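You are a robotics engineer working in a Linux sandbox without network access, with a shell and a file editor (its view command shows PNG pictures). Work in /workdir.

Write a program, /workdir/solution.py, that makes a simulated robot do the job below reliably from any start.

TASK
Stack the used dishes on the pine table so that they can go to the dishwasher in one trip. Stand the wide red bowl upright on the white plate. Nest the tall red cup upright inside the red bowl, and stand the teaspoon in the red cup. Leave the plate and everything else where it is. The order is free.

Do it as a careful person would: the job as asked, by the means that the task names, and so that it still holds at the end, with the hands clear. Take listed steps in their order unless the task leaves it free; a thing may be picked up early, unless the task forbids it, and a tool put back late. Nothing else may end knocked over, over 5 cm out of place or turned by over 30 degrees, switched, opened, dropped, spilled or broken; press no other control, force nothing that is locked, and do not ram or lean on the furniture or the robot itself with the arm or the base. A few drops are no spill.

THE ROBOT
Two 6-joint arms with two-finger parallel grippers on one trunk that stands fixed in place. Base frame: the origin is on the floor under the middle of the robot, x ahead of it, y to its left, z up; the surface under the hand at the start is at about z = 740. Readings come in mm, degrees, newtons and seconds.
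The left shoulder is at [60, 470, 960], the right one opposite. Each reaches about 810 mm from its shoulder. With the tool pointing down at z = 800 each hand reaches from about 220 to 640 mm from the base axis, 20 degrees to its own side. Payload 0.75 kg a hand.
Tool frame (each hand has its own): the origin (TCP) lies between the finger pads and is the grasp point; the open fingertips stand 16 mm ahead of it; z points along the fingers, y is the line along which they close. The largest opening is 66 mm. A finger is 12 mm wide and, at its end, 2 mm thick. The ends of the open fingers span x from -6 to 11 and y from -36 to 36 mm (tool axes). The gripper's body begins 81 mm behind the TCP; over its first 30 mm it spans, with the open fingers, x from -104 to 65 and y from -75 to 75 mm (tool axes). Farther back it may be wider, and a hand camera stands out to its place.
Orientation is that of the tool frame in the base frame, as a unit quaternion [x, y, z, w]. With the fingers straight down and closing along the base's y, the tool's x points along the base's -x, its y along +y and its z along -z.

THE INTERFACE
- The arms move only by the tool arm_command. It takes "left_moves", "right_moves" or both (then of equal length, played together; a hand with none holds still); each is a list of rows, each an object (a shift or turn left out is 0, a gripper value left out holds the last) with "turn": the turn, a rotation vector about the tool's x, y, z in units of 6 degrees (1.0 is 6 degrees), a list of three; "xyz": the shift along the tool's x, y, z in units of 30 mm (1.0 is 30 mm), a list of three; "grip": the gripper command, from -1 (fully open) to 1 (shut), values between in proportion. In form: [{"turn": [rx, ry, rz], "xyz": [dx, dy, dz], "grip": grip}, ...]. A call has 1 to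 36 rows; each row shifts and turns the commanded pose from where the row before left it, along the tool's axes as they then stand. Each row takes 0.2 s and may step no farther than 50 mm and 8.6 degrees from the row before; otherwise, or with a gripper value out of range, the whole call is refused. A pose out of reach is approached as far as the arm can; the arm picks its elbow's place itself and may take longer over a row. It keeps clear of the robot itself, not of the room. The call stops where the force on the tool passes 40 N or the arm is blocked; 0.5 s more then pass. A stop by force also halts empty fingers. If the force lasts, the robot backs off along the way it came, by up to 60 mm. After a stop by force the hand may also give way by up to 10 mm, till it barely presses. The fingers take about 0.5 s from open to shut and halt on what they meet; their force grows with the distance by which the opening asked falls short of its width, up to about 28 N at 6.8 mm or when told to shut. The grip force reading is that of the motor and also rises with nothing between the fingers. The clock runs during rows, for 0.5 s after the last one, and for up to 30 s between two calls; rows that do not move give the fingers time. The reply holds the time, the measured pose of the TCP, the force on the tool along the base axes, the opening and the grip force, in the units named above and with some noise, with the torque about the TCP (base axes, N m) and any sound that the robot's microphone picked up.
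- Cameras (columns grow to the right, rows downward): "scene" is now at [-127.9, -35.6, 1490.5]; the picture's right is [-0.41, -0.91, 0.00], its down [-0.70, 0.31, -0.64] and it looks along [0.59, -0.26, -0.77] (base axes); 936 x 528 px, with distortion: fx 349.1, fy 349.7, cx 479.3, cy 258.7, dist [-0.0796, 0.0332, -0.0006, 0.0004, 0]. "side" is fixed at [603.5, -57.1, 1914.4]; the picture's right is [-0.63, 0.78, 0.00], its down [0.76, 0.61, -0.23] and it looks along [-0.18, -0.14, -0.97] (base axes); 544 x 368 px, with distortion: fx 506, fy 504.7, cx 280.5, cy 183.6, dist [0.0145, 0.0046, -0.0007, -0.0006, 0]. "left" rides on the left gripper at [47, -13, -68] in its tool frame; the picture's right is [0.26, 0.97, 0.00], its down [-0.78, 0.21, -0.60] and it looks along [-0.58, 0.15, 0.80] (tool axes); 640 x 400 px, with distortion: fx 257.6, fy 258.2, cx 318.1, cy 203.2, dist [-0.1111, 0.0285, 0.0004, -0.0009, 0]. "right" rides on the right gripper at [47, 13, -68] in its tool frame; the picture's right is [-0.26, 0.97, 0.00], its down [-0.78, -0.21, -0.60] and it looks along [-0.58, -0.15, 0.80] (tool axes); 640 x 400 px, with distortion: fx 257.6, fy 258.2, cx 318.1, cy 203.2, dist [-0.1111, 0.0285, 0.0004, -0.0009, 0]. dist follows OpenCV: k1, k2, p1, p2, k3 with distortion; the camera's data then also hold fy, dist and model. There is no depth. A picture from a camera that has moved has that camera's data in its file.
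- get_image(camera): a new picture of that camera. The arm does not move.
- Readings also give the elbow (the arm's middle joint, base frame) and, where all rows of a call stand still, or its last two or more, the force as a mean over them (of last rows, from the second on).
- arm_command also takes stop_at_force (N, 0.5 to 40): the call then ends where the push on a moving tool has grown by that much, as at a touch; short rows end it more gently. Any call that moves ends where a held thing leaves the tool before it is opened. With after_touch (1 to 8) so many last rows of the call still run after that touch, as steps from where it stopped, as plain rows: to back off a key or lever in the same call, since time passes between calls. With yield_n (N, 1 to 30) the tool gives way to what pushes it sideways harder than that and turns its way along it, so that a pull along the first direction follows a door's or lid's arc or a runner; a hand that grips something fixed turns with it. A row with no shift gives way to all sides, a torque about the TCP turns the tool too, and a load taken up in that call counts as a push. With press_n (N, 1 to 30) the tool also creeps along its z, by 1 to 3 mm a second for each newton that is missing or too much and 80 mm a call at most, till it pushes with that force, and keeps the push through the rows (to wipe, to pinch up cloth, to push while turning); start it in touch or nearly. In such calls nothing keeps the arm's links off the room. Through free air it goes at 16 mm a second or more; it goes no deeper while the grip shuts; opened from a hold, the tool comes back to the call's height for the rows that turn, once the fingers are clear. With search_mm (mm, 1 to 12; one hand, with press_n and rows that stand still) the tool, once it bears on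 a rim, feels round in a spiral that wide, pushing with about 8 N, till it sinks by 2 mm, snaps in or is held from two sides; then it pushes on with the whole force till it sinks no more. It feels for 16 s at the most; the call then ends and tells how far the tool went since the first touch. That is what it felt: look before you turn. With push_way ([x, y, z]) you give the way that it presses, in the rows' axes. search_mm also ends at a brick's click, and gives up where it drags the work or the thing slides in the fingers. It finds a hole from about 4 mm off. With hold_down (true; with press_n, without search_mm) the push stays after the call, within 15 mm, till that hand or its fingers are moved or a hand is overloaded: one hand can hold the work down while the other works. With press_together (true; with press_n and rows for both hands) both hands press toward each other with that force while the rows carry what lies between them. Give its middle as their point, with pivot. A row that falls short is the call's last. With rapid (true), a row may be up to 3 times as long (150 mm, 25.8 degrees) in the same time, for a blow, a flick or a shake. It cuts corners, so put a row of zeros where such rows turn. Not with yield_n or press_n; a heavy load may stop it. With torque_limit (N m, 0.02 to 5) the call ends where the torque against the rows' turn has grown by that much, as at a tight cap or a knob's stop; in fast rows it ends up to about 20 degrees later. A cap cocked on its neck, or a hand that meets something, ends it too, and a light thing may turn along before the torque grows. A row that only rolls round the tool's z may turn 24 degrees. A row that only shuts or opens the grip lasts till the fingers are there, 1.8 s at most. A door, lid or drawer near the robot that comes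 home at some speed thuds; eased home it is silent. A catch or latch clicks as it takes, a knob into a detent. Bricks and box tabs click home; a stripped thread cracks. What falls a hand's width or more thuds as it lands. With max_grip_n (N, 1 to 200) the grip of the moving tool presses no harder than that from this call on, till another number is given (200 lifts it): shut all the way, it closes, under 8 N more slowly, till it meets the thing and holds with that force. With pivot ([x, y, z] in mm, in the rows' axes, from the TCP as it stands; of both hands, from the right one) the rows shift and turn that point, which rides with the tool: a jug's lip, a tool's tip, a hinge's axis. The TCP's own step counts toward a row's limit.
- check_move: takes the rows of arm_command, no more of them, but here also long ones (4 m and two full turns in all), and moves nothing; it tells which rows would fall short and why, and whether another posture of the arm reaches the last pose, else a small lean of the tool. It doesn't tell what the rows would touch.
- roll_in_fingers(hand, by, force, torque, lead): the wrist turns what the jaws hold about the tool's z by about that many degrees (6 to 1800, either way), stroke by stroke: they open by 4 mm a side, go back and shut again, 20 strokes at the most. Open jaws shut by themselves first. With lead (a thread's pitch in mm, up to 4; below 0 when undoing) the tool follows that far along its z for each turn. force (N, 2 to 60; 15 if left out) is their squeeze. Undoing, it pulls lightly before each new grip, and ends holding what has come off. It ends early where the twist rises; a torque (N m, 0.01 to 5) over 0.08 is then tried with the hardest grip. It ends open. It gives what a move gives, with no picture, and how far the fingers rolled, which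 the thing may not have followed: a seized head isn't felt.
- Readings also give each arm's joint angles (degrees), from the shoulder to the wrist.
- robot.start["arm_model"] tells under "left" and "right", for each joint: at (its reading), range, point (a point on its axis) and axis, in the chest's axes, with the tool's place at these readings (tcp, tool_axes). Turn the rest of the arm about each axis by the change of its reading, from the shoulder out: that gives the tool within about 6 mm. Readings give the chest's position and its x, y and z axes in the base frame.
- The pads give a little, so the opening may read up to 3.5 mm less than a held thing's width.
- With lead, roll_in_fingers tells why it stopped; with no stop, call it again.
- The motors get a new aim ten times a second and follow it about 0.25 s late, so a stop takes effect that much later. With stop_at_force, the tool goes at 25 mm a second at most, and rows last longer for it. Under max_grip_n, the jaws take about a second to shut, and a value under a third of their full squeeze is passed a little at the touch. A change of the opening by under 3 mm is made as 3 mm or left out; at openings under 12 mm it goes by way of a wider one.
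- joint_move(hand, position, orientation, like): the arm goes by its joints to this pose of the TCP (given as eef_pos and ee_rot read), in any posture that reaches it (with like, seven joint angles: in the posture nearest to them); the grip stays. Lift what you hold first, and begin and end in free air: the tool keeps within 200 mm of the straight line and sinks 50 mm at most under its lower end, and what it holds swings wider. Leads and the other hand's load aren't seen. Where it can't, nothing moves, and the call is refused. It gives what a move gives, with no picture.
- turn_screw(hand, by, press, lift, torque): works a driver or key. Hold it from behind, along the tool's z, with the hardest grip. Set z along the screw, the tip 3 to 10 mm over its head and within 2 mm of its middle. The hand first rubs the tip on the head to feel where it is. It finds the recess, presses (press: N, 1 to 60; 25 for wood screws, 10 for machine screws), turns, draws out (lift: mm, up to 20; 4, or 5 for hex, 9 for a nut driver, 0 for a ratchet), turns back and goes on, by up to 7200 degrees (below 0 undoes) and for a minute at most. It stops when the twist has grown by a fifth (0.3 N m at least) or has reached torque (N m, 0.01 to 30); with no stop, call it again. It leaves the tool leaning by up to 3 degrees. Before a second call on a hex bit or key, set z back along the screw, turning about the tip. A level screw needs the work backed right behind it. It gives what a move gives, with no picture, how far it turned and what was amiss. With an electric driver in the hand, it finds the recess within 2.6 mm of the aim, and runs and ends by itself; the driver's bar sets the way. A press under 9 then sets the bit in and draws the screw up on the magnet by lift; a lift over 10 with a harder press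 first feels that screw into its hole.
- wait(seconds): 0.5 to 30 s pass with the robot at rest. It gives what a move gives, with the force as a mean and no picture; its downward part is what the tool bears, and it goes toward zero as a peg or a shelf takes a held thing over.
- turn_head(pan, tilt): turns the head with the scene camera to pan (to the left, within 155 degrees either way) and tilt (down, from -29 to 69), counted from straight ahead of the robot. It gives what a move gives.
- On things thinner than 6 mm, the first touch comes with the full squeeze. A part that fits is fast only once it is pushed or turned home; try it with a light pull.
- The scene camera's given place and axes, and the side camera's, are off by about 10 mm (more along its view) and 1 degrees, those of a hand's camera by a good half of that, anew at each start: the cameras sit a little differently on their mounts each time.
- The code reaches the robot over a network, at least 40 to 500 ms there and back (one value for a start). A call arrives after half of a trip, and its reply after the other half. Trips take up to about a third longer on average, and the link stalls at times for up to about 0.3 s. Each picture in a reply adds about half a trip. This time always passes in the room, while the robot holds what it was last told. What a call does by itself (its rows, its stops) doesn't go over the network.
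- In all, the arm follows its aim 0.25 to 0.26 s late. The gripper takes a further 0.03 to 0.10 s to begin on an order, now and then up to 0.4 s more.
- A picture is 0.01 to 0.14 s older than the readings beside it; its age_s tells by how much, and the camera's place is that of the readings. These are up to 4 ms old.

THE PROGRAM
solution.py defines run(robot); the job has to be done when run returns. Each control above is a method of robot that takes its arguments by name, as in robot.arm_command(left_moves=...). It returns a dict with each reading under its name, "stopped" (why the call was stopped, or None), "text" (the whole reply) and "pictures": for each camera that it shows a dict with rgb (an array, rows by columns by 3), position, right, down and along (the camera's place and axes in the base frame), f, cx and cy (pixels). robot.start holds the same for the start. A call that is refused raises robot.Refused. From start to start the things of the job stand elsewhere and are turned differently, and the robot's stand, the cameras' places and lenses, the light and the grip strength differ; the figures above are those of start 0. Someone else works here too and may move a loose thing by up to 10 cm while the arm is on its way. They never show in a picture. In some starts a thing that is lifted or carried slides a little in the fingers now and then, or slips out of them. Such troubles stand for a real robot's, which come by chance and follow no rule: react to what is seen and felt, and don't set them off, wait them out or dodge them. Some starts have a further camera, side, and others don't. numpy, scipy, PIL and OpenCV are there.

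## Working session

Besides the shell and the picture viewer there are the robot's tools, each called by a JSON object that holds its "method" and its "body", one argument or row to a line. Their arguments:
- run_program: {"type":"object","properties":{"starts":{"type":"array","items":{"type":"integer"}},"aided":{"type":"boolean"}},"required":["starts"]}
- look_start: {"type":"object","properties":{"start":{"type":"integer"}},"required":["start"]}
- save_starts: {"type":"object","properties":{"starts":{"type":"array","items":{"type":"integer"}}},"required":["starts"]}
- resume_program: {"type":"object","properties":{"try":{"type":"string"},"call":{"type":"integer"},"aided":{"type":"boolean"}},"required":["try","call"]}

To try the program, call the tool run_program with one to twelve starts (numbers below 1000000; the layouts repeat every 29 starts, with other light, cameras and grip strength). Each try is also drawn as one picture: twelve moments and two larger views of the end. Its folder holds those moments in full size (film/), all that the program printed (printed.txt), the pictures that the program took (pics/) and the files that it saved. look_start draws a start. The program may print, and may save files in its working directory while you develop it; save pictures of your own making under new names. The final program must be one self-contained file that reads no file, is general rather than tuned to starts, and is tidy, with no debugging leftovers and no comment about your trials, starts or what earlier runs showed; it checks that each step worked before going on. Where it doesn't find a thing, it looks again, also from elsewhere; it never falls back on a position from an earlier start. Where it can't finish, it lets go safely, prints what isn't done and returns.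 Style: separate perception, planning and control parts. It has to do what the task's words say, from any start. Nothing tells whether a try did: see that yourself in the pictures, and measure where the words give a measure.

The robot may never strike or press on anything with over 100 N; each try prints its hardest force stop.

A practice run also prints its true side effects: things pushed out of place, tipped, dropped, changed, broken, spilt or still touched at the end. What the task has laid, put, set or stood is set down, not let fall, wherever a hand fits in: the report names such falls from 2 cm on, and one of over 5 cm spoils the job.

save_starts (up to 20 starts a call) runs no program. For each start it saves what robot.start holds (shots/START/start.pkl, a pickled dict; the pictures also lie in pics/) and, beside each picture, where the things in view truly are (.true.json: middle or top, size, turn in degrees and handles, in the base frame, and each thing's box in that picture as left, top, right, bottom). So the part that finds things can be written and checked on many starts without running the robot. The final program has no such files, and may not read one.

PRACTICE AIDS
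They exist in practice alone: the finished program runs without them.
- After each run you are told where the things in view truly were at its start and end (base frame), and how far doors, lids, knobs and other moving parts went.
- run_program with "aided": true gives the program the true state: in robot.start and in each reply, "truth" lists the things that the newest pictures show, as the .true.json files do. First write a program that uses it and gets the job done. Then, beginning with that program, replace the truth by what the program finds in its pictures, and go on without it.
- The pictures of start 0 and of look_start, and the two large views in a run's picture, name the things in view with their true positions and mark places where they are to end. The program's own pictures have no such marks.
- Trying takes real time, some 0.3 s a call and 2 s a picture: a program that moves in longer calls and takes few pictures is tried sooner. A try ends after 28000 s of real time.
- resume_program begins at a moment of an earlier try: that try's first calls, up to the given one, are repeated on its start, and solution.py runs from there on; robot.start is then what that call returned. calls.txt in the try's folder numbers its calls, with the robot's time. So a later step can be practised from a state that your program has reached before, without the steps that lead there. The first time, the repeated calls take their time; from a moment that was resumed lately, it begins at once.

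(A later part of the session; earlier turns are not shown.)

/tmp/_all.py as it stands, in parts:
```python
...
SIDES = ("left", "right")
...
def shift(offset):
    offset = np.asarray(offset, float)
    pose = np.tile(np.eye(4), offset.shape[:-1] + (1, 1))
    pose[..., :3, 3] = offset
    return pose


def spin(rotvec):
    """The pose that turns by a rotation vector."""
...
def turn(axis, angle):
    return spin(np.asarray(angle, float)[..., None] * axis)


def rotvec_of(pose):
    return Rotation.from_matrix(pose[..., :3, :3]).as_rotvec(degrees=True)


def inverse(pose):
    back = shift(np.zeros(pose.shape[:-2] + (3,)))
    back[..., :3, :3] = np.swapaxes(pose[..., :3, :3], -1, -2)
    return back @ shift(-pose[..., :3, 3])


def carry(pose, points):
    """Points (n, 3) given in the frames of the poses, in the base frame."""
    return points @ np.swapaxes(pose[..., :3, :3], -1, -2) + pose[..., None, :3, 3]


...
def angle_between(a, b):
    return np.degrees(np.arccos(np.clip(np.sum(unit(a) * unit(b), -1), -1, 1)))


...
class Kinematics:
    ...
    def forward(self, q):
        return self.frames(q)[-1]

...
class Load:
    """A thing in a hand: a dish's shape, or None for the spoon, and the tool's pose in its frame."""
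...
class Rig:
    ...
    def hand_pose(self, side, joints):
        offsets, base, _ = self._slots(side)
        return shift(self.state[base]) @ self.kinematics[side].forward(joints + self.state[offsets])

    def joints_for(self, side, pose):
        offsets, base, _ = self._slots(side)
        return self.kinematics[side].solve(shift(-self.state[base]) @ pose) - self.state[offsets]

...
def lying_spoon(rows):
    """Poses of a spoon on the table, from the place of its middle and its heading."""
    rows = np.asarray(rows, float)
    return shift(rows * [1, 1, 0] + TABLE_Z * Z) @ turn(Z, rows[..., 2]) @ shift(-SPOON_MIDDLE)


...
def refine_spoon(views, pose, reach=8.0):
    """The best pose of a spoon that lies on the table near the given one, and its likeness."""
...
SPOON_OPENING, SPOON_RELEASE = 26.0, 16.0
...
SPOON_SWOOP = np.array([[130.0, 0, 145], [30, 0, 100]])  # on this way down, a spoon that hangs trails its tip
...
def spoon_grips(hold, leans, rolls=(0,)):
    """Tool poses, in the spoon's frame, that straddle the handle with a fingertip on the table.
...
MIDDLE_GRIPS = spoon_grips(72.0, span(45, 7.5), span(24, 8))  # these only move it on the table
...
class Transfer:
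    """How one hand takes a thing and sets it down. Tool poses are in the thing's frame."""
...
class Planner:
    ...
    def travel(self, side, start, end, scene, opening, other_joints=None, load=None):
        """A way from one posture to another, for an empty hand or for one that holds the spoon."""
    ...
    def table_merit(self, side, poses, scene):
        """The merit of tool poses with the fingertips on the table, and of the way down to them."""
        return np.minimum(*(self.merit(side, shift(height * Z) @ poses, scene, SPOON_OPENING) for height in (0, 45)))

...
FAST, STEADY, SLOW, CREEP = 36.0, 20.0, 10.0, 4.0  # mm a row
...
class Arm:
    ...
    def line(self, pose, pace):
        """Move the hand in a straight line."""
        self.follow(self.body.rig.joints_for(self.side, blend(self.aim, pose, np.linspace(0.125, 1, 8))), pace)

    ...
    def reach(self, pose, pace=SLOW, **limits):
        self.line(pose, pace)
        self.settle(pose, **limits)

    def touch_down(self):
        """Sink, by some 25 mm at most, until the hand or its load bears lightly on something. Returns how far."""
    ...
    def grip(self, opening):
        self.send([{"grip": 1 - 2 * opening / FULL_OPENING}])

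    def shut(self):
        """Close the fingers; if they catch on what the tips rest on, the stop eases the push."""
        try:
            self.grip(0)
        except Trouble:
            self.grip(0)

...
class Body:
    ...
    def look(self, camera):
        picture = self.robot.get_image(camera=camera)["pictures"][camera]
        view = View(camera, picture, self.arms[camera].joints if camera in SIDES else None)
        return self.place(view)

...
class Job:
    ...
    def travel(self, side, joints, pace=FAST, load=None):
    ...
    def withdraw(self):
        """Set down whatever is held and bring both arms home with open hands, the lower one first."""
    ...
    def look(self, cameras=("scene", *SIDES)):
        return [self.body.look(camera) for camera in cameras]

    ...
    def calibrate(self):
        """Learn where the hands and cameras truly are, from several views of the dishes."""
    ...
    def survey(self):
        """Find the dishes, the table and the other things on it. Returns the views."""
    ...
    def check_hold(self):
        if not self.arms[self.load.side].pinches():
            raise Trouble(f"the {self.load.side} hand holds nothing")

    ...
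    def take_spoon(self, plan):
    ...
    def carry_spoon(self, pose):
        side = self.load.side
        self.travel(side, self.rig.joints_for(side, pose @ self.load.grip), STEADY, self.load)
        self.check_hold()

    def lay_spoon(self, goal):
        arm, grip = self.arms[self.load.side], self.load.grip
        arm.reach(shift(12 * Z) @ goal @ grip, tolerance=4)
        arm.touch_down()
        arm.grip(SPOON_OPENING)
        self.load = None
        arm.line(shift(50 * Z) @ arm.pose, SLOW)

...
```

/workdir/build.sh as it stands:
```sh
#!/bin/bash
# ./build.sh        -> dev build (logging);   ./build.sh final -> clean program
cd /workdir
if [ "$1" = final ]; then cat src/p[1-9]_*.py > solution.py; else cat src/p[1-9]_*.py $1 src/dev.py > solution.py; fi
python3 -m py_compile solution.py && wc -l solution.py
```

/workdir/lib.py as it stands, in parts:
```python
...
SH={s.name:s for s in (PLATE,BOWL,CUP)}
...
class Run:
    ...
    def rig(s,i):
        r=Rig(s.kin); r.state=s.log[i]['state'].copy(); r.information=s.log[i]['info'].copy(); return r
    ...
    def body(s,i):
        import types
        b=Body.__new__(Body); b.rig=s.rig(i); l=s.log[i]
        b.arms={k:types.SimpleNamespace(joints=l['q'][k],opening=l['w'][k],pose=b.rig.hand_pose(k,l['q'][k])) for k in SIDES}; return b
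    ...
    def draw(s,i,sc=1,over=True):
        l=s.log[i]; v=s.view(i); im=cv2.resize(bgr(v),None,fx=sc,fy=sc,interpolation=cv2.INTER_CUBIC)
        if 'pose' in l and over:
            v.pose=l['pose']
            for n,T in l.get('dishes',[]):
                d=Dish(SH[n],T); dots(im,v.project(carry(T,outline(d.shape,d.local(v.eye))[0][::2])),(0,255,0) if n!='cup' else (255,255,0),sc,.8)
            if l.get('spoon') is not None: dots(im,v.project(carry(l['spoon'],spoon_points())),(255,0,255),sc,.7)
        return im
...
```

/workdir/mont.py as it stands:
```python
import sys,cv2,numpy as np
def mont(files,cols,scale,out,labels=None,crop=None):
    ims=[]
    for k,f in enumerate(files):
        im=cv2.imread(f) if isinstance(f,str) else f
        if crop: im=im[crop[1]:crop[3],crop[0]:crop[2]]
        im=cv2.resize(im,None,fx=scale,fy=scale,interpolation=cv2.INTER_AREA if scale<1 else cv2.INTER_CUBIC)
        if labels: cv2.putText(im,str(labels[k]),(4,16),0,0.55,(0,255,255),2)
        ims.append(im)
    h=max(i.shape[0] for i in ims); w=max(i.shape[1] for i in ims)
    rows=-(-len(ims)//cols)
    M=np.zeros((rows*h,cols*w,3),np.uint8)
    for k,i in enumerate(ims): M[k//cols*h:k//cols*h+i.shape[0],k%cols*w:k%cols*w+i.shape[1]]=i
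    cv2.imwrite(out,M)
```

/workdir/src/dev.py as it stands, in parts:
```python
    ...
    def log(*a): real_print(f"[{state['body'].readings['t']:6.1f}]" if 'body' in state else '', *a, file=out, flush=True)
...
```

View /workdir/v/a.png

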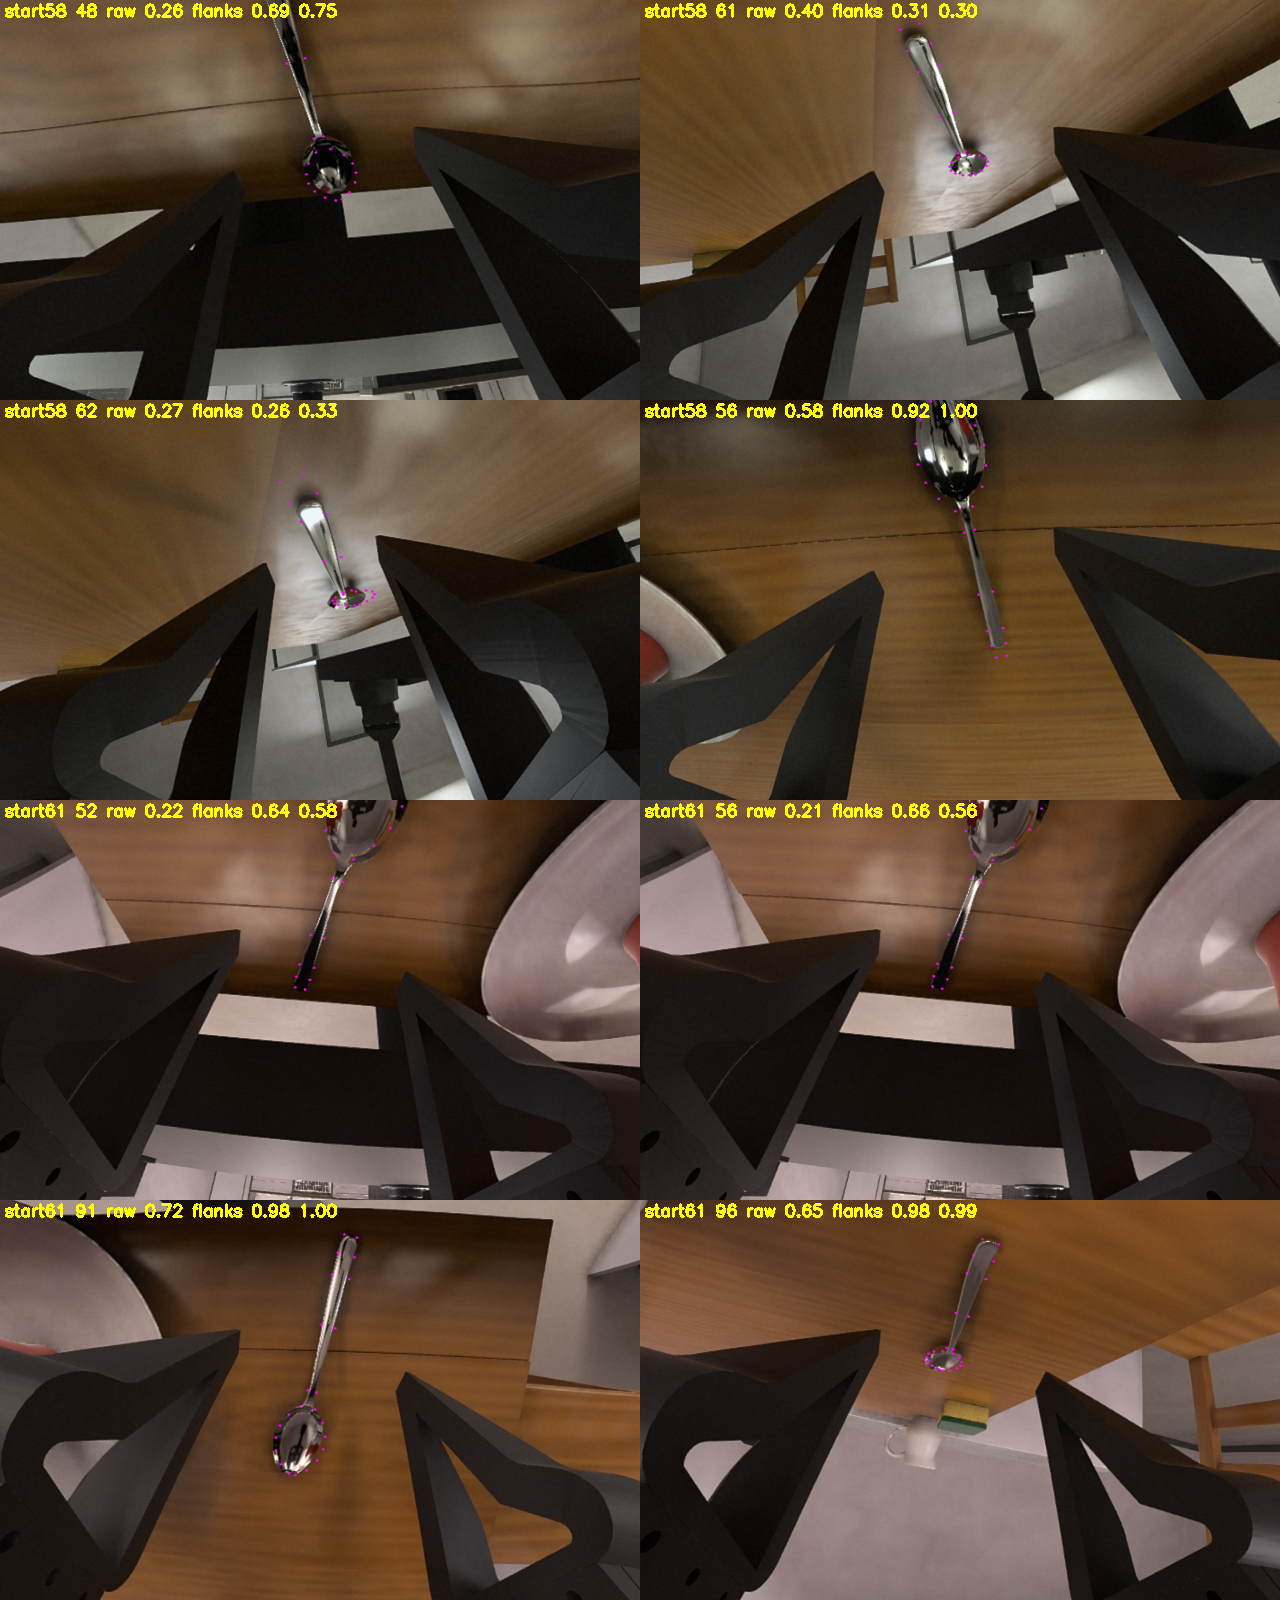

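```bash
cd /workdir && cat > t24.py <<'E'
# in-hand drift of dishes over the looks of a carry
from lib import *
for d in sorted(glob.glob('runs/'+sys.argv[1]+'*')):
    n=d.split('/')[1]; r=Run(n); out={}
    for i,l in enumerate(r.log):
        if l['cam']!='scene' or 'guess' not in l: continue
        for (name,G,doubt),(nm,T) in zip(l['guess'],l['dishes']):
            if tuple(doubt)==(6,6,5):
                side=[s for s in SIDES if l['w'][s]<12]
                if not side: continue
                tool=r.rig(min(i+3,len(r.log)-1)).hand_pose(side[0],l['q'][side[0]])
                g=inverse(T)@tool; p=g[:3,3]
                out.setdefault(name,[]).append(f"{SH[name].height-p[2]:.1f}/{angle_between(g[:3,2],-Z):.0f}")
    print(n,' | '.join(k+' '+' '.join(v) for k,v in out.items()))
E
python3 t24.py 018; python3 t24.py 015; python3 t24.py 014
```

```text
018_start58 bowl 10.9/26 11.2/25 10.7/25 10.9/25 | cup 13.9/2 14.0/2 13.9/2 14.9/2
018_start59 bowl 9.3/26 10.2/26 9.3/26 9.2/25 | cup 6.9/29 8.4/29 9.8/29 8.9/29 8.4/15 8.4/15
018_start60 bowl 12.1/25 10.2/25 9.7/25 9.6/25 | cup 12.5/2 11.5/2 10.8/2 11.7/2
018_start61 bowl 10.2/25 10.1/26 11.1/26 11.0/25 | cup 10.0/2 10.4/6 9.1/6 9.1/6
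018_start62 bowl 12.1/25 10.8/25 10.5/25 10.8/25 | cup 13.2/21 13.1/21 12.7/21 13.4/20
018_start63 bowl 9.6/25 7.8/25 7.5/26 6.9/25 | cup 13.1/1 13.2/2 12.5/1 12.6/1
018_start64 bowl 11.4/26 13.0/26 13.4/25 12.6/26 12.1/26 8.4/26 10.0/26 7.4/26 7.6/26 11.2/26 11.8/26 10.7/26 11.8/26 11.5/26 10.8/26 10.2/25 11.4/26 11.0/26 10.5/26 | cup 13.2/2 12.5/2 12.2/2 12.2/2
018_start71 bowl 10.9/26 10.2/25 10.4/26 10.0/25 | cup 12.5/28 -8.7/22 -8.5/23 -9.4/22 -8.7/22 -8.3/22 -8.1/22
018_start74 bowl 10.7/25 8.6/25 8.9/25 8.6/25 | cup 10.2/29 9.9/27 10.0/27 8.9/27
018_start78 bowl 10.8/26 10.4/26 10.0/25 9.6/26 10.4/26 | cup 17.2/24 17.0/23 17.7/23 17.9/23 16.2/23 17.2/23 14.3/14 13.3/14 13.1/14 13.6/14
018_start81 bowl 13.5/27 14.5/26 12.8/26 12.3/25 | cup 11.6/1 11.0/0 11.0/1 10.6/1
018_start86 bowl 10.5/25 10.4/26 10.4/26 10.4/25 | cup 8.6/28 8.8/28 8.5/28 9.2/27
015_start14 bowl 11.7/25 9.8/25 9.6/25 9.8/25 | cup 12.3/14 12.3/14 12.7/14 12.2/14 12.0/14
015_start15 bowl 11.5/26 12.2/26 11.4/26 11.3/25 | cup 11.8/31 12.4/29 11.4/29 11.1/29 10.8/29 10.4/29 11.5/29 10.5/1 10.0/1 9.9/1 9.8/1 9.7/1
015_start17 bowl 10.3/25 -1.6/26 -1.8/25 -1.3/25 | cup 13.3/29 9.8/15 9.6/15 9.3/14 9.2/14 9.6/14
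015_start18 bowl 14.3/26 13.5/26 13.2/26 13.2/26 | cup 13.3/1 13.4/0 13.6/0 13.4/0 13.2/0
015_start19 bowl 12.1/25 10.2/25 10.1/25 10.0/25 | cup 11.9/2 11.7/2 12.0/2 12.6/2 13.1/2
015_start21 bowl 11.0/26 12.4/26 12.1/26 11.7/26 | cup 12.6/1 11.5/1 11.5/1 11.2/1 12.3/1
015_start22 bowl 10.2/26 10.5/26 10.1/26 10.0/26 | cup 10.2/14 9.1/11 8.7/11 9.2/11 8.7/11 8.6/11
015_start24 bowl 10.4/25 11.4/25 10.7/25 11.3/25 | cup 12.4/0 13.5/0 12.8/0 12.3/1 11.9/1
015_start25 bowl 12.1/26 6.4/26 6.8/26 6.5/25 | cup 13.6/2 10.6/4 10.7/4 10.8/4 11.6/4
015_start26 bowl 10.1/25 9.2/25 9.0/26 9.7/25 | cup 13.3/14 13.7/14 12.7/14 12.8/14
015_start27 bowl 11.4/25 9.1/26 9.7/26 8.9/26 | cup 11.1/2 9.3/2 9.4/1 8.9/2 9.0/2
015_start9 bowl 11.9/27 11.7/25 10.6/25 10.4/25 | cup 11.9/1 12.0/1 10.7/1 10.9/1 11.1/1
014_start10 bowl 10.0/25 8.8/26 7.1/26 8.9/25 | cup 11.3/1 6.1/1 7.8/1 7.5/1 7.7/1
014_start11 bowl 10.7/26 12.6/26 12.3/26 12.9/26 | cup 10.7/2 11.7/2 11.2/2 10.8/2 11.5/2
014_start12 bowl 8.4/25 10.9/25 10.4/25 10.2/25 | cup 13.4/2 14.0/2 13.7/2 14.6/2 14.2/2
014_start7 bowl 11.1/25 10.2/25 9.5/25 9.5/25 | cup 13.1/0 11.8/3 11.8/3 12.5/3 12.6/3
014_start8 bowl 10.0/25 5.3/25 5.5/25 5.0/25 | cup 13.5/2 11.9/2 10.2/2 10.8/2
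014_start9 
```

```bash
cd /workdir && awk '$0 ~ /^\[ 3(6[4-9]|7[0-9]|9[7-9])/ || $0 ~ /^\[ 4(0[0-9]|1[01])/' runs/018_start61/out.txt | cut -c1-200; ls runs/018_start61; grep -n "left the tool" -B3 runs/018_start61/calls.txt | head -30
```

```text
[ 364.5]       l pace36 at [350.2 198.4 808.7] off [ 1.3 -0.1  5.6] 0.8deg F [1.5, -3.0, 3.9] w 65.9
[ 364.5]    spoon ['l96'] 0.65 [415.1 199.  747. ] yaw 1 z 742
[ 365.9]    left grip 40 -> 39.7 0.0 [349.1 197.9 807.5] F [-0.2, 1.5, 4.0]
[ 367.4]       l pace10 at [352.7 199.6 774.6] off [-3.2  1.7  2.6] 0.1deg F [-6.6, 5.8, 7.1] w 39.7
[ 368.3]       l pace10 at [355.  198.6 771.7] off [-0.8  0.7 -0.4] 0.2deg F [-5.6, 7.9, 5.9] w 39.7
[ 368.3]    spoon ['l97'] 0.54 [415.1 199.  747. ] yaw 1 z 742
[ 369.6]    left grip 26.0 -> 25.9 0.0 [356.2 198.  771.8] F [-5.3, 6.1, 5.9]
[ 370.5]       l pace10 at [356.  198.6 766.2] off [0.1 0.6 0.2] 0.2deg F [-5.2, 6.9, 6.3] w 25.9
[ 372.8]    touch [355.8 198.2 760.1] [-7.0, 7.8, 8.6] tips 742.0
[ 373.9]       l pace4 at [355.2 199.1 760.2] off [-0.6  1.1 -2.7] 0.7deg F [0.7, -0.5, -5.1] w 25.9
[ 375.0]    left grip 0 -> 7.7 32.9 [355.  199.3 760.6] F [0.4, 0.6, 0.7]
[ 377.3] TROUBLE the left arm stopped: stopped in row 5 (left hand): the held thing left the tool; the commanded pose is now the measured one
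[ 377.3] PRINT Trying again: the left arm stopped: stopped in row 5 (left hand): the held thing left the tool; the commanded pose is now the measured one
[ 377.3] withdraw
[ 397.3]       l pace36 at [345.8 219.6 808.8] off [ 2.5 -0.6  5.7] 0.8deg F [2.0, -2.1, 4.6] w 65.9
[ 397.3]    spoon ['l101'] 0.71 [405.3 209.5 747. ] yaw -9 z 742
[ 398.8]    left grip 40 -> 40.0 0.0 [344.7 219.3 807.3] F [1.4, 0.1, 4.0]
[ 400.2]       l pace10 at [344.6 220.3 774.9] off [-2.1  1.5  2.8] 0.5deg F [-5.5, 5.9, 7.4] w 40.0
[ 401.1]       l pace10 at [346.8 219.4 771.5] off [ 0.   0.6 -0.5] 0.2deg F [-5.0, 6.3, 8.2] w 40.0
[ 401.1]    spoon ['l102'] 0.64 [407.3 209.5 747. ] yaw -8 z 742
[ 402.5]    left grip 26.0 -> 25.9 0.1 [347.3 219.7 771.7] F [-3.3, 7.1, 4.5]
[ 403.5]       l pace10 at [347.8 219.  765.8] off [-0.9  0.7 -0.2] 0.4deg F [-4.4, 6.1, 8.0] w 25.9
[ 405.7]    touch [348.4 218.3 760.3] [-6.6, 6.5, 8.9] tips 742.2
[ 406.8]       l pace4 at [348.3 220.  760.9] off [-0.4  1.8 -2.6] 0.7deg F [-0.1, -1.0, -6.2] w 26.2
[ 407.9]    left grip 0 -> 1.9 32.3 [348.2 219.9 761.1] F [-0.2, -1.9, -0.3]
[ 410.0] TROUBLE the left arm stopped: stopped in row 5 (left hand): the held thing left the tool; the commanded pose is now the measured one
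[ 410.0] PRINT Trying again: the left arm stopped: stopped in row 5 (left hand): the held thing left the tool; the commanded pose is now the measured one
[ 410.0] withdraw
calls.txt
film
film.png
log.pkl
out.txt
pics
printed.txt
solution.py
```

```bash
cd /workdir && python3 - <<'E'
from lib import *
ims=[];lab=[]
for n,idx in (('018_start61',(97,102,107,112,117,122,127,132)),('018_start74',(49,54,59,64))):
    r=Run(n)
    for i in idx:
        ims.append(r.draw(i,1)[0:300,120:520]); lab.append(f"{n[4:]} {i}")
mont(ims,4,1,'v/a.png',lab)
E
```

```text
(no output)
```

View /workdir/v/a.png

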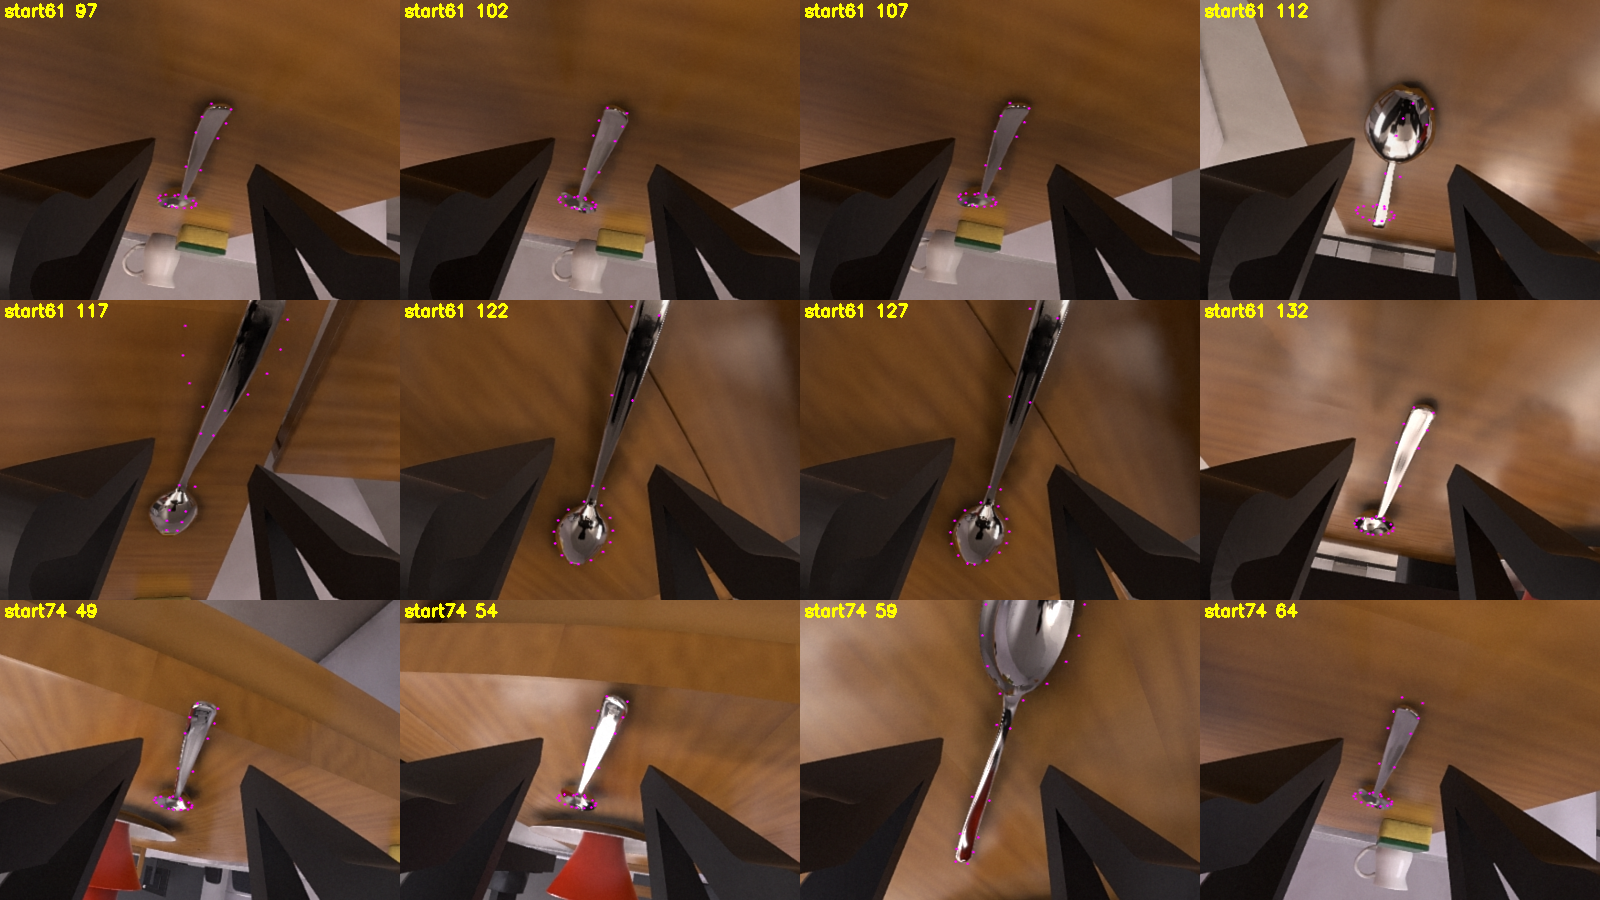

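```bash
cd /workdir
cat > src/x5.py <<'E'


def dev_hooks(wrap, log, LOG, state):
    def work(self):
        self.withdraw(); self.calibrate(); self.survey()
        side = 'left'; arm = self.arms[side]
        home = lying_spoon([430, 215, 0])
        def true_spoon():
            self.look(('scene',))
            t = [t for t in state['truth'] if t['name'] == 'teaspoon'][0]
            return t
        variants = ['cur', 'press', 'press26'] * 4
        for trial in range(22):
            if not variants: break
            try:
                self.load = None; self.withdraw()
                t = true_spoon(); log('TRUE', t)
                self.scene.spoon = lying_spoon([*t['centre'][:2], t['yaw']])
                if t['tilt'] > 90: log('FLIPPED')
                hold = 26.0 if variants[0].endswith('26') else 18.0
                grips = spoon_grips(hold, (35,))
                merits = self.planner.table_merit(side, self.scene.spoon @ grips, self.scene)
                if merits.max() < 5 or np.linalg.norm(self.scene.spoon[:3, 3] - home[:3, 3]) > 90:
                    m = np.minimum(self.planner.table_merit(side, self.scene.spoon @ MIDDLE_GRIPS, self.scene), self.planner.table_merit(side, home @ MIDDLE_GRIPS, self.scene))
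                    m = np.minimum(m, 10) - 0.1 * angle_between(MIDDLE_GRIPS[:, :3, 2], -Z)
                    g = MIDDLE_GRIPS[np.argmax(m)]
                    self.take_spoon(Transfer(side, g, shift(45 * Z) @ g, home, None, 0)); self.carry_spoon(shift(45 * Z) @ home); self.lay_spoon(home)
                    continue
                v = variants.pop(0); g = grips[np.argmax(merits)]
                log('TRIAL', v, 'flip', np.argmax(merits))
                self.travel(side, self.rig.joints_for(side, self.scene.spoon @ shift(45 * Z) @ g))
                self.scene.spoon, _ = refine_spoon(self.look([side]), self.scene.spoon, 8)
                arm.grip(40); arm.reach(shift(14 * Z) @ self.scene.spoon @ g, tolerance=3)
                self.scene.spoon, _ = refine_spoon(self.look([side]), self.scene.spoon, 4)
                arm.grip(SPOON_OPENING); arm.reach(shift(8 * Z) @ self.scene.spoon @ g, tolerance=3)
                arm.touch_down()
                self.load = Load(side, None, g)
                if v == 'cur':
                    arm.line(shift(6 * Z) @ arm.aim, CREEP); arm.shut()
                else:
                    down = arm.kinematics.forward(arm.command)[:3, :3].T @ -Z
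                    arm.grip(14); arm.touch_down(); arm.shut()
                self.look([side]); log('PIC', len(LOG) - 1)
                self.check_hold(); arm.line(shift(45 * Z) @ arm.pose, SLOW); self.check_hold()
                self.look([side]); log('LIFTED', arm.opening, true_spoon())
                here = self.scene.spoon
                up = shift(carry(here, np.array([[60., 0, 0]]))[0] + 170 * Z) @ spin(rotvec_of(here)) @ turn(Y, 90)
                self.carry_spoon(up)
                self.look([side]); log('UP', arm.opening, true_spoon())
                self.carry_spoon(home @ shift(SPOON_SWOOP[0]))
                for offset in (SPOON_SWOOP[1], 45 * Z): arm.line(home @ shift(offset) @ g, SLOW)
                log('BACK', arm.opening); self.lay_spoon(home); log('RESULT ok', v)
            except (Trouble, self.body.robot.Refused) as e:
                log('RESULT', e)
    Job.work = work
E
./build.sh src/x5.py
```

```text
2008 solution.py
```

{"method": "run_program", "body": {
  "starts": [61,74],
  "aided": true
}}

```text
start 61: the program ran to its end; ended at 249 s after 172 calls; force stops 0; side effects: table spoon on the floor; picture: runs/019_start61/film.png
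truly, at the start (base frame, mm): red bowl middle [587.0, 52.0, 785.0], turned 122.0 degrees; side plate middle [287.0, 4.0, 750.0], turned -162.0 degrees; red cup middle [497.0, -200.0, 813.0], turned 109.0 degrees; teaspoon middle [319.0, 227.0, 747.0], turned -10.0 degrees
truly, at the end (base frame, mm): red bowl middle [587.0, 52.0, 785.0], turned 122.0 degrees; side plate middle [287.0, 4.0, 750.0], turned -162.0 degrees; red cup middle [497.0, -200.0, 813.0], turned 109.0 degrees; teaspoon middle [349.0, 480.0, 7.0], turned -116.0 degrees; sponge middle [655.0, 260.0, 756.0]

start 74: the program ran to its end; ended at 370 s after 142 calls; force stops 0; side effects: table spoon on the floor; picture: runs/019_start74/film.png
truly, at the start (base frame, mm): red bowl middle [566.0, 231.0, 785.0], turned -179.0 degrees; side plate middle [390.0, 18.0, 750.0], turned -92.0 degrees; red cup middle [587.0, -166.0, 813.0], turned 78.0 degrees; teaspoon middle [424.0, 257.0, 747.0], turned -79.0 degrees
truly, at the end (base frame, mm): red bowl middle [583.0, 234.0, 785.0], turned 160.0 degrees; side plate middle [390.0, 18.0, 750.0], turned -92.0 degrees; red cup middle [587.0, -166.0, 813.0], turned 78.0 degrees; teaspoon middle [302.0, 496.0, 8.0], turned 97.0 degrees
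```

```bash
cd /workdir && for s in 61 74; do grep -E "TRUE|TRIAL|LIFTED|UP|BACK|RESULT|grip 0|touch|PIC|FLIP" runs/019_start$s/out.txt | sed "s/'name': 'teaspoon', //; s/'box.*//; s/'size': \[[^]]*\], //" | cut -c1-200 | head -60; echo; done
```

```text
[  29.5] TRUE {'centre': [319.0, 227.0, 747.0], 'yaw': -10.0, 'tilt': 0, 'foot_top_z': [740.0, 754.0], 'handles': [[300.0, 230.0, 747.0]]}
[  38.4] RESULT the spoon is not where it was
[  43.5] TRUE {'centre': [263.0, 156.0, 747.0], 'yaw': -33.0, 'tilt': 0, 'foot_top_z': [740.0, 754.0], 'handles': [[246.0, 167.0, 747.0]]}
[  57.4]    touch [264.7 153.5 758.3] [-7.3, 10.5, 11.6] tips 742.3
[  59.5]    left grip 0 -> 4.8 33.2 [264.3 153.6 758.4] F [-1.1, 0.2, 1.6]
[  62.0] RESULT the left arm stopped: stopped in row 5 (left hand): the held thing left the tool; the commanded pose is now the measured one
[  67.7] TRUE {'centre': [251.0, 169.0, 747.0], 'yaw': -32.0, 'tilt': 13, 'foot_top_z': [737.0, 758.0], 'handles': [[235.0, 179.0, 747.0]]}
[  80.8]    touch [253.2 167.5 757.8] [-6.6, 9.3, 11.2] tips 742.1
[  83.0]    left grip 0 -> 4.8 33.4 [253.5 167.1 758.2] F [2.2, -3.2, 0.8]
[  92.7]    touch [437.2 215.2 757.5] [-2.2, 1.2, 10.2] tips 741.8
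[ 101.8] TRUE {'centre': [435.0, 213.0, 747.0], 'yaw': -3.0, 'tilt': 13, 'foot_top_z': [737.0, 758.0], 'handles': [[415.0, 214.0, 747.0]]}
[ 101.8] TRIAL cur flip 0
[ 114.7]    touch [375.4 216.3 760.1] [-8.9, 8.6, 12.3] tips 741.7
[ 116.9]    left grip 0 -> 7.4 32.5 [375.5 216.4 760.7] F [3.4, -4.0, -0.3]
[ 116.9] PIC 22
[ 119.3] RESULT the left arm stopped: stopped in row 5 (left hand): the held thing left the tool; the commanded pose is now the measured one
[ 126.7] TRUE {'centre': [430.0, 223.0, 747.0], 'yaw': -7.0, 'tilt': 5, 'foot_top_z': [739.0, 755.0], 'handles': [[411.0, 225.0, 747.0]]}
[ 126.7] TRIAL press flip 0
[ 139.8]    touch [369.1 232.6 760.3] [-3.3, 1.9, 6.5] tips 742.0
[ 143.2]    touch [369.4 231.7 760.5] [-4.1, 2.0, 7.1] tips 742.2
[ 144.2]    left grip 0 -> 8.0 32.9 [369.3 232.2 759.8] F [-3.4, 1.3, 6.1]
[ 144.2] PIC 26
[ 146.4] LIFTED 8.0 {'centre': [428.0, 227.0, 785.0], 'yaw': -7.0, 'tilt': 5, 'foot_top_z': [776.0, 794.0], 'handles': [[409.0, 229.0, 785.0]]}
[ 146.4] RESULT the left arm has no free way
[ 154.1] TRUE {'centre': [348.0, 480.0, 9.0], 'yaw': -118.0, 'tilt': 6, 'foot_top_z': [-2.0, 20.0], 'handles': [[357.0, 497.0, 10.0]]}
[ 157.0] RESULT the spoon is not where it was
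[ 159.8] TRUE {'centre': [349.0, 480.0, 7.0], 'yaw': -116.0, 'tilt': 13, 'foot_top_z': [-3.0, 18.0], 'handles': [[357.0, 497.0, 7.0]]}
[ 162.7] RESULT the spoon is not where it was
[ 165.5] TRUE {'centre': [349.0, 480.0, 7.0], 'yaw': -116.0, 'tilt': 13, 'foot_top_z': [-3.0, 18.0], 'handles': [[357.0, 497.0, 7.0]]}
[ 168.4] RESULT the spoon is not where it was
[ 171.2] TRUE {'centre': [349.0, 480.0, 7.0], 'yaw': -116.0, 'tilt': 13, 'foot_top_z': [-3.0, 18.0], 'handles': [[357.0, 497.0, 7.0]]}
[ 174.2] RESULT the spoon is not where it was
[ 177.1] TRUE {'centre': [349.0, 480.0, 7.0], 'yaw': -116.0, 'tilt': 13, 'foot_top_z': [-3.0, 18.0], 'handles': [[357.0, 497.0, 7.0]]}
[ 180.0] RESULT the spoon is not where it was
[ 182.8] TRUE {'centre': [349.0, 480.0, 7.0], 'yaw': -116.0, 'tilt': 13, 'foot_top_z': [-3.0, 18.0], 'handles': [[357.0, 497.0, 7.0]]}
[ 185.7] RESULT the spoon is not where it was
[ 188.5] TRUE {'centre': [349.0, 480.0, 7.0], 'yaw': -116.0, 'tilt': 13, 'foot_top_z': [-3.0, 18.0], 'handles': [[357.0, 497.0, 7.0]]}
[ 191.4] RESULT the spoon is not where it was
[ 194.2] TRUE {'centre': [349.0, 480.0, 7.0], 'yaw': -116.0, 'tilt': 13, 'foot_top_z': [-3.0, 18.0], 'handles': [[357.0, 497.0, 7.0]]}
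[ 197.1] RESULT the spoon is not where it was
[ 199.9] TRUE {'centre': [349.0, 480.0, 7.0], 'yaw': -116.0, 'tilt': 13, 'foot_top_z': [-3.0, 18.0], 'handles': [[357.0, 497.0, 7.0]]}
[ 202.8] RESULT the spoon is not where it was
[ 205.6] TRUE {'centre': [349.0, 480.0, 7.0], 'yaw': -116.0, 'tilt': 13, 'foot_top_z': [-3.0, 18.0], 'handles': [[357.0, 497.0, 7.0]]}
[ 208.5] RESULT the spoon is not where it was
[ 211.4] TRUE {'centre': [349.0, 480.0, 7.0], 'yaw': -116.0, 'tilt': 13, 'foot_top_z': [-3.0, 18.0], 'handles': [[357.0, 497.0, 7.0]]}
[ 214.3] RESULT the spoon is not where it was
[ 217.1] TRUE {'centre': [349.0, 480.0, 7.0], 'yaw': -116.0, 'tilt': 13, 'foot_top_z': [-3.0, 18.0], 'handles': [[357.0, 497.0, 7.0]]}
[ 220.0] RESULT the spoon is not where it was
[ 222.9] TRUE {'centre': [349.0, 480.0, 7.0], 'yaw': -116.0, 'tilt': 13, 'foot_top_z': [-3.0, 18.0], 'handles': [[357.0, 497.0, 7.0]]}
[ 225.8] RESULT the spoon is not where it was
[ 228.6] TRUE {'centre': [349.0, 480.0, 7.0], 'yaw': -116.0, 'tilt': 13, 'foot_top_z': [-3.0, 18.0], 'handles': [[357.0, 497.0, 7.0]]}
[ 231.5] RESULT the spoon is not where it was
[ 234.3] TRUE {'centre': [349.0, 480.0, 7.0], 'yaw': -116.0, 'tilt': 13, 'foot_top_z': [-3.0, 18.0], 'handles': [[357.0, 497.0, 7.0]]}
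[ 237.2] RESULT the spoon is not where it was
[ 240.0] TRUE {'centre': [349.0, 480.0, 7.0], 'yaw': -116.0, 'tilt': 13, 'foot_top_z': [-3.0, 18.0], 'handles': [[357.0, 497.0, 7.0]]}
[ 242.9] RESULT the spoon is not where it was
[ 245.7] TRUE {'centre': [349.0, 480.0, 7.0], 'yaw': -116.0, 'tilt': 13, 'foot_top_z': [-3.0, 18.0], 'handles': [[357.0, 497.0, 7.0]]}
[ 248.8] RESULT the spoon is not where it was

[  32.5] TRUE {'centre': [424.0, 257.0, 747.0], 'yaw': -79.0, 'tilt': 0, 'foot_top_z': [740.0, 754.0], 'handles': [[420.0, 276.0, 747.0]]}
[  51.7]    touch [422.6 263.4 756.8] [-2.3, 1.5, 14.2] tips 740.7
[  54.1]    left grip 0 -> 5.0 32.4 [422.8 263.9 756.7] F [1.9, -0.3, 2.6]
[  79.3]    touch [427.  213.9 757.2] [-1.0, 0.8, 10.0] tips 741.2
[  88.8] TRUE {'centre': [432.0, 216.0, 747.0], 'yaw': 1.0, 'tilt': 0, 'foot_top_z': [740.0, 754.0], 'handles': [[413.0, 215.0, 747.0]]}
[  88.8] TRIAL cur flip 0
[ 102.6]    touch [373.4 215.5 759.4] [-8.1, 8.9, 11.0] tips 741.1
[ 105.0]    left grip 0 -> 8.2 32.9 [372.6 215.2 758.9] F [1.7, -2.7, 0.1]
[ 105.0] PIC 16
[ 107.3] LIFTED 8.2 {'centre': [428.0, 218.0, 779.0], 'yaw': -1.0, 'tilt': 8, 'foot_top_z': [768.0, 789.0], 'handles': [[408.0, 218.0, 779.0]]}
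[ 107.3] RESULT the left arm has no free way
[ 115.3] TRUE {'centre': [303.0, 495.0, 5.0], 'yaw': 98.0, 'tilt': 173, 'foot_top_z': [-10.0, 20.0], 'handles': [[306.0, 476.0, 3.0]]}
[ 115.3] FLIPPED
[ 121.8] RESULT the spoon is not where it was
[ 128.2] TRUE {'centre': [302.0, 496.0, 8.0], 'yaw': 97.0, 'tilt': 176, 'foot_top_z': [-3.0, 19.0], 'handles': [[305.0, 477.0, 9.0]]}
[ 128.2] FLIPPED
[ 134.8] RESULT the spoon is not where it was
[ 141.2] TRUE {'centre': [302.0, 496.0, 8.0], 'yaw': 97.0, 'tilt': 176, 'foot_top_z': [-3.0, 19.0], 'handles': [[305.0, 477.0, 9.0]]}
[ 141.2] FLIPPED
[ 147.7] RESULT the spoon is not where it was
[ 154.2] TRUE {'centre': [302.0, 496.0, 8.0], 'yaw': 97.0, 'tilt': 176, 'foot_top_z': [-3.0, 19.0], 'handles': [[305.0, 477.0, 9.0]]}
[ 154.2] FLIPPED
[ 160.7] RESULT the spoon is not where it was
[ 167.3] TRUE {'centre': [302.0, 496.0, 8.0], 'yaw': 97.0, 'tilt': 176, 'foot_top_z': [-3.0, 19.0], 'handles': [[305.0, 477.0, 9.0]]}
[ 167.3] FLIPPED
[ 173.8] RESULT the spoon is not where it was
[ 180.3] TRUE {'centre': [302.0, 496.0, 8.0], 'yaw': 97.0, 'tilt': 176, 'foot_top_z': [-3.0, 19.0], 'handles': [[305.0, 477.0, 9.0]]}
[ 180.3] FLIPPED
[ 186.8] RESULT the spoon is not where it was
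[ 193.2] TRUE {'centre': [302.0, 496.0, 8.0], 'yaw': 97.0, 'tilt': 176, 'foot_top_z': [-3.0, 19.0], 'handles': [[305.0, 477.0, 9.0]]}
[ 193.2] FLIPPED
[ 199.7] RESULT the spoon is not where it was
[ 206.2] TRUE {'centre': [302.0, 496.0, 8.0], 'yaw': 97.0, 'tilt': 176, 'foot_top_z': [-3.0, 19.0], 'handles': [[305.0, 477.0, 9.0]]}
[ 206.2] FLIPPED
[ 212.7] RESULT the spoon is not where it was
[ 219.2] TRUE {'centre': [302.0, 496.0, 8.0], 'yaw': 97.0, 'tilt': 176, 'foot_top_z': [-3.0, 19.0], 'handles': [[305.0, 477.0, 9.0]]}
[ 219.2] FLIPPED
[ 225.7] RESULT the spoon is not where it was
[ 232.2] TRUE {'centre': [302.0, 496.0, 8.0], 'yaw': 97.0, 'tilt': 176, 'foot_top_z': [-3.0, 19.0], 'handles': [[305.0, 477.0, 9.0]]}
[ 232.2] FLIPPED
[ 238.8] RESULT the spoon is not where it was
[ 245.2] TRUE {'centre': [302.0, 496.0, 8.0], 'yaw': 97.0, 'tilt': 176, 'foot_top_z': [-3.0, 19.0], 'handles': [[305.0, 477.0, 9.0]]}
[ 245.2] FLIPPED
[ 251.7] RESULT the spoon is not where it was
[ 258.2] TRUE {'centre': [302.0, 496.0, 8.0], 'yaw': 97.0, 'tilt': 176, 'foot_top_z': [-3.0, 19.0], 'handles': [[305.0, 477.0, 9.0]]}
[ 258.2] FLIPPED
[ 264.7] RESULT the spoon is not where it was
[ 271.1] TRUE {'centre': [302.0, 496.0, 8.0], 'yaw': 97.0, 'tilt': 176, 'foot_top_z': [-3.0, 19.0], 'handles': [[305.0, 477.0, 9.0]]}
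[ 271.1] FLIPPED
[ 277.6] RESULT the spoon is not where it was
[ 284.3] TRUE {'centre': [302.0, 496.0, 8.0], 'yaw': 97.0, 'tilt': 176, 'foot_top_z': [-3.0, 19.0], 'handles': [[305.0, 477.0, 9.0]]}
[ 284.3] FLIPPED
[ 290.9] RESULT the spoon is not where it was
[ 297.4] TRUE {'centre': [302.0, 496.0, 8.0], 'yaw': 97.0, 'tilt': 176, 'foot_top_z': [-3.0, 19.0], 'handles': [[305.0, 477.0, 9.0]]}
[ 297.4] FLIPPED
[ 304.0] RESULT the spoon is not where it was
[ 310.4] TRUE {'centre': [302.0, 496.0, 8.0], 'yaw': 97.0, 'tilt': 176, 'foot_top_z': [-3.0, 19.0], 'handles': [[305.0, 477.0, 9.0]]}
[ 310.4] FLIPPED
[ 317.0] RESULT the spoon is not where it was
[ 323.5] TRUE {'centre': [302.0, 496.0, 8.0], 'yaw': 97.0, 'tilt': 176, 'foot_top_z': [-3.0, 19.0], 'handles': [[305.0, 477.0, 9.0]]}
```

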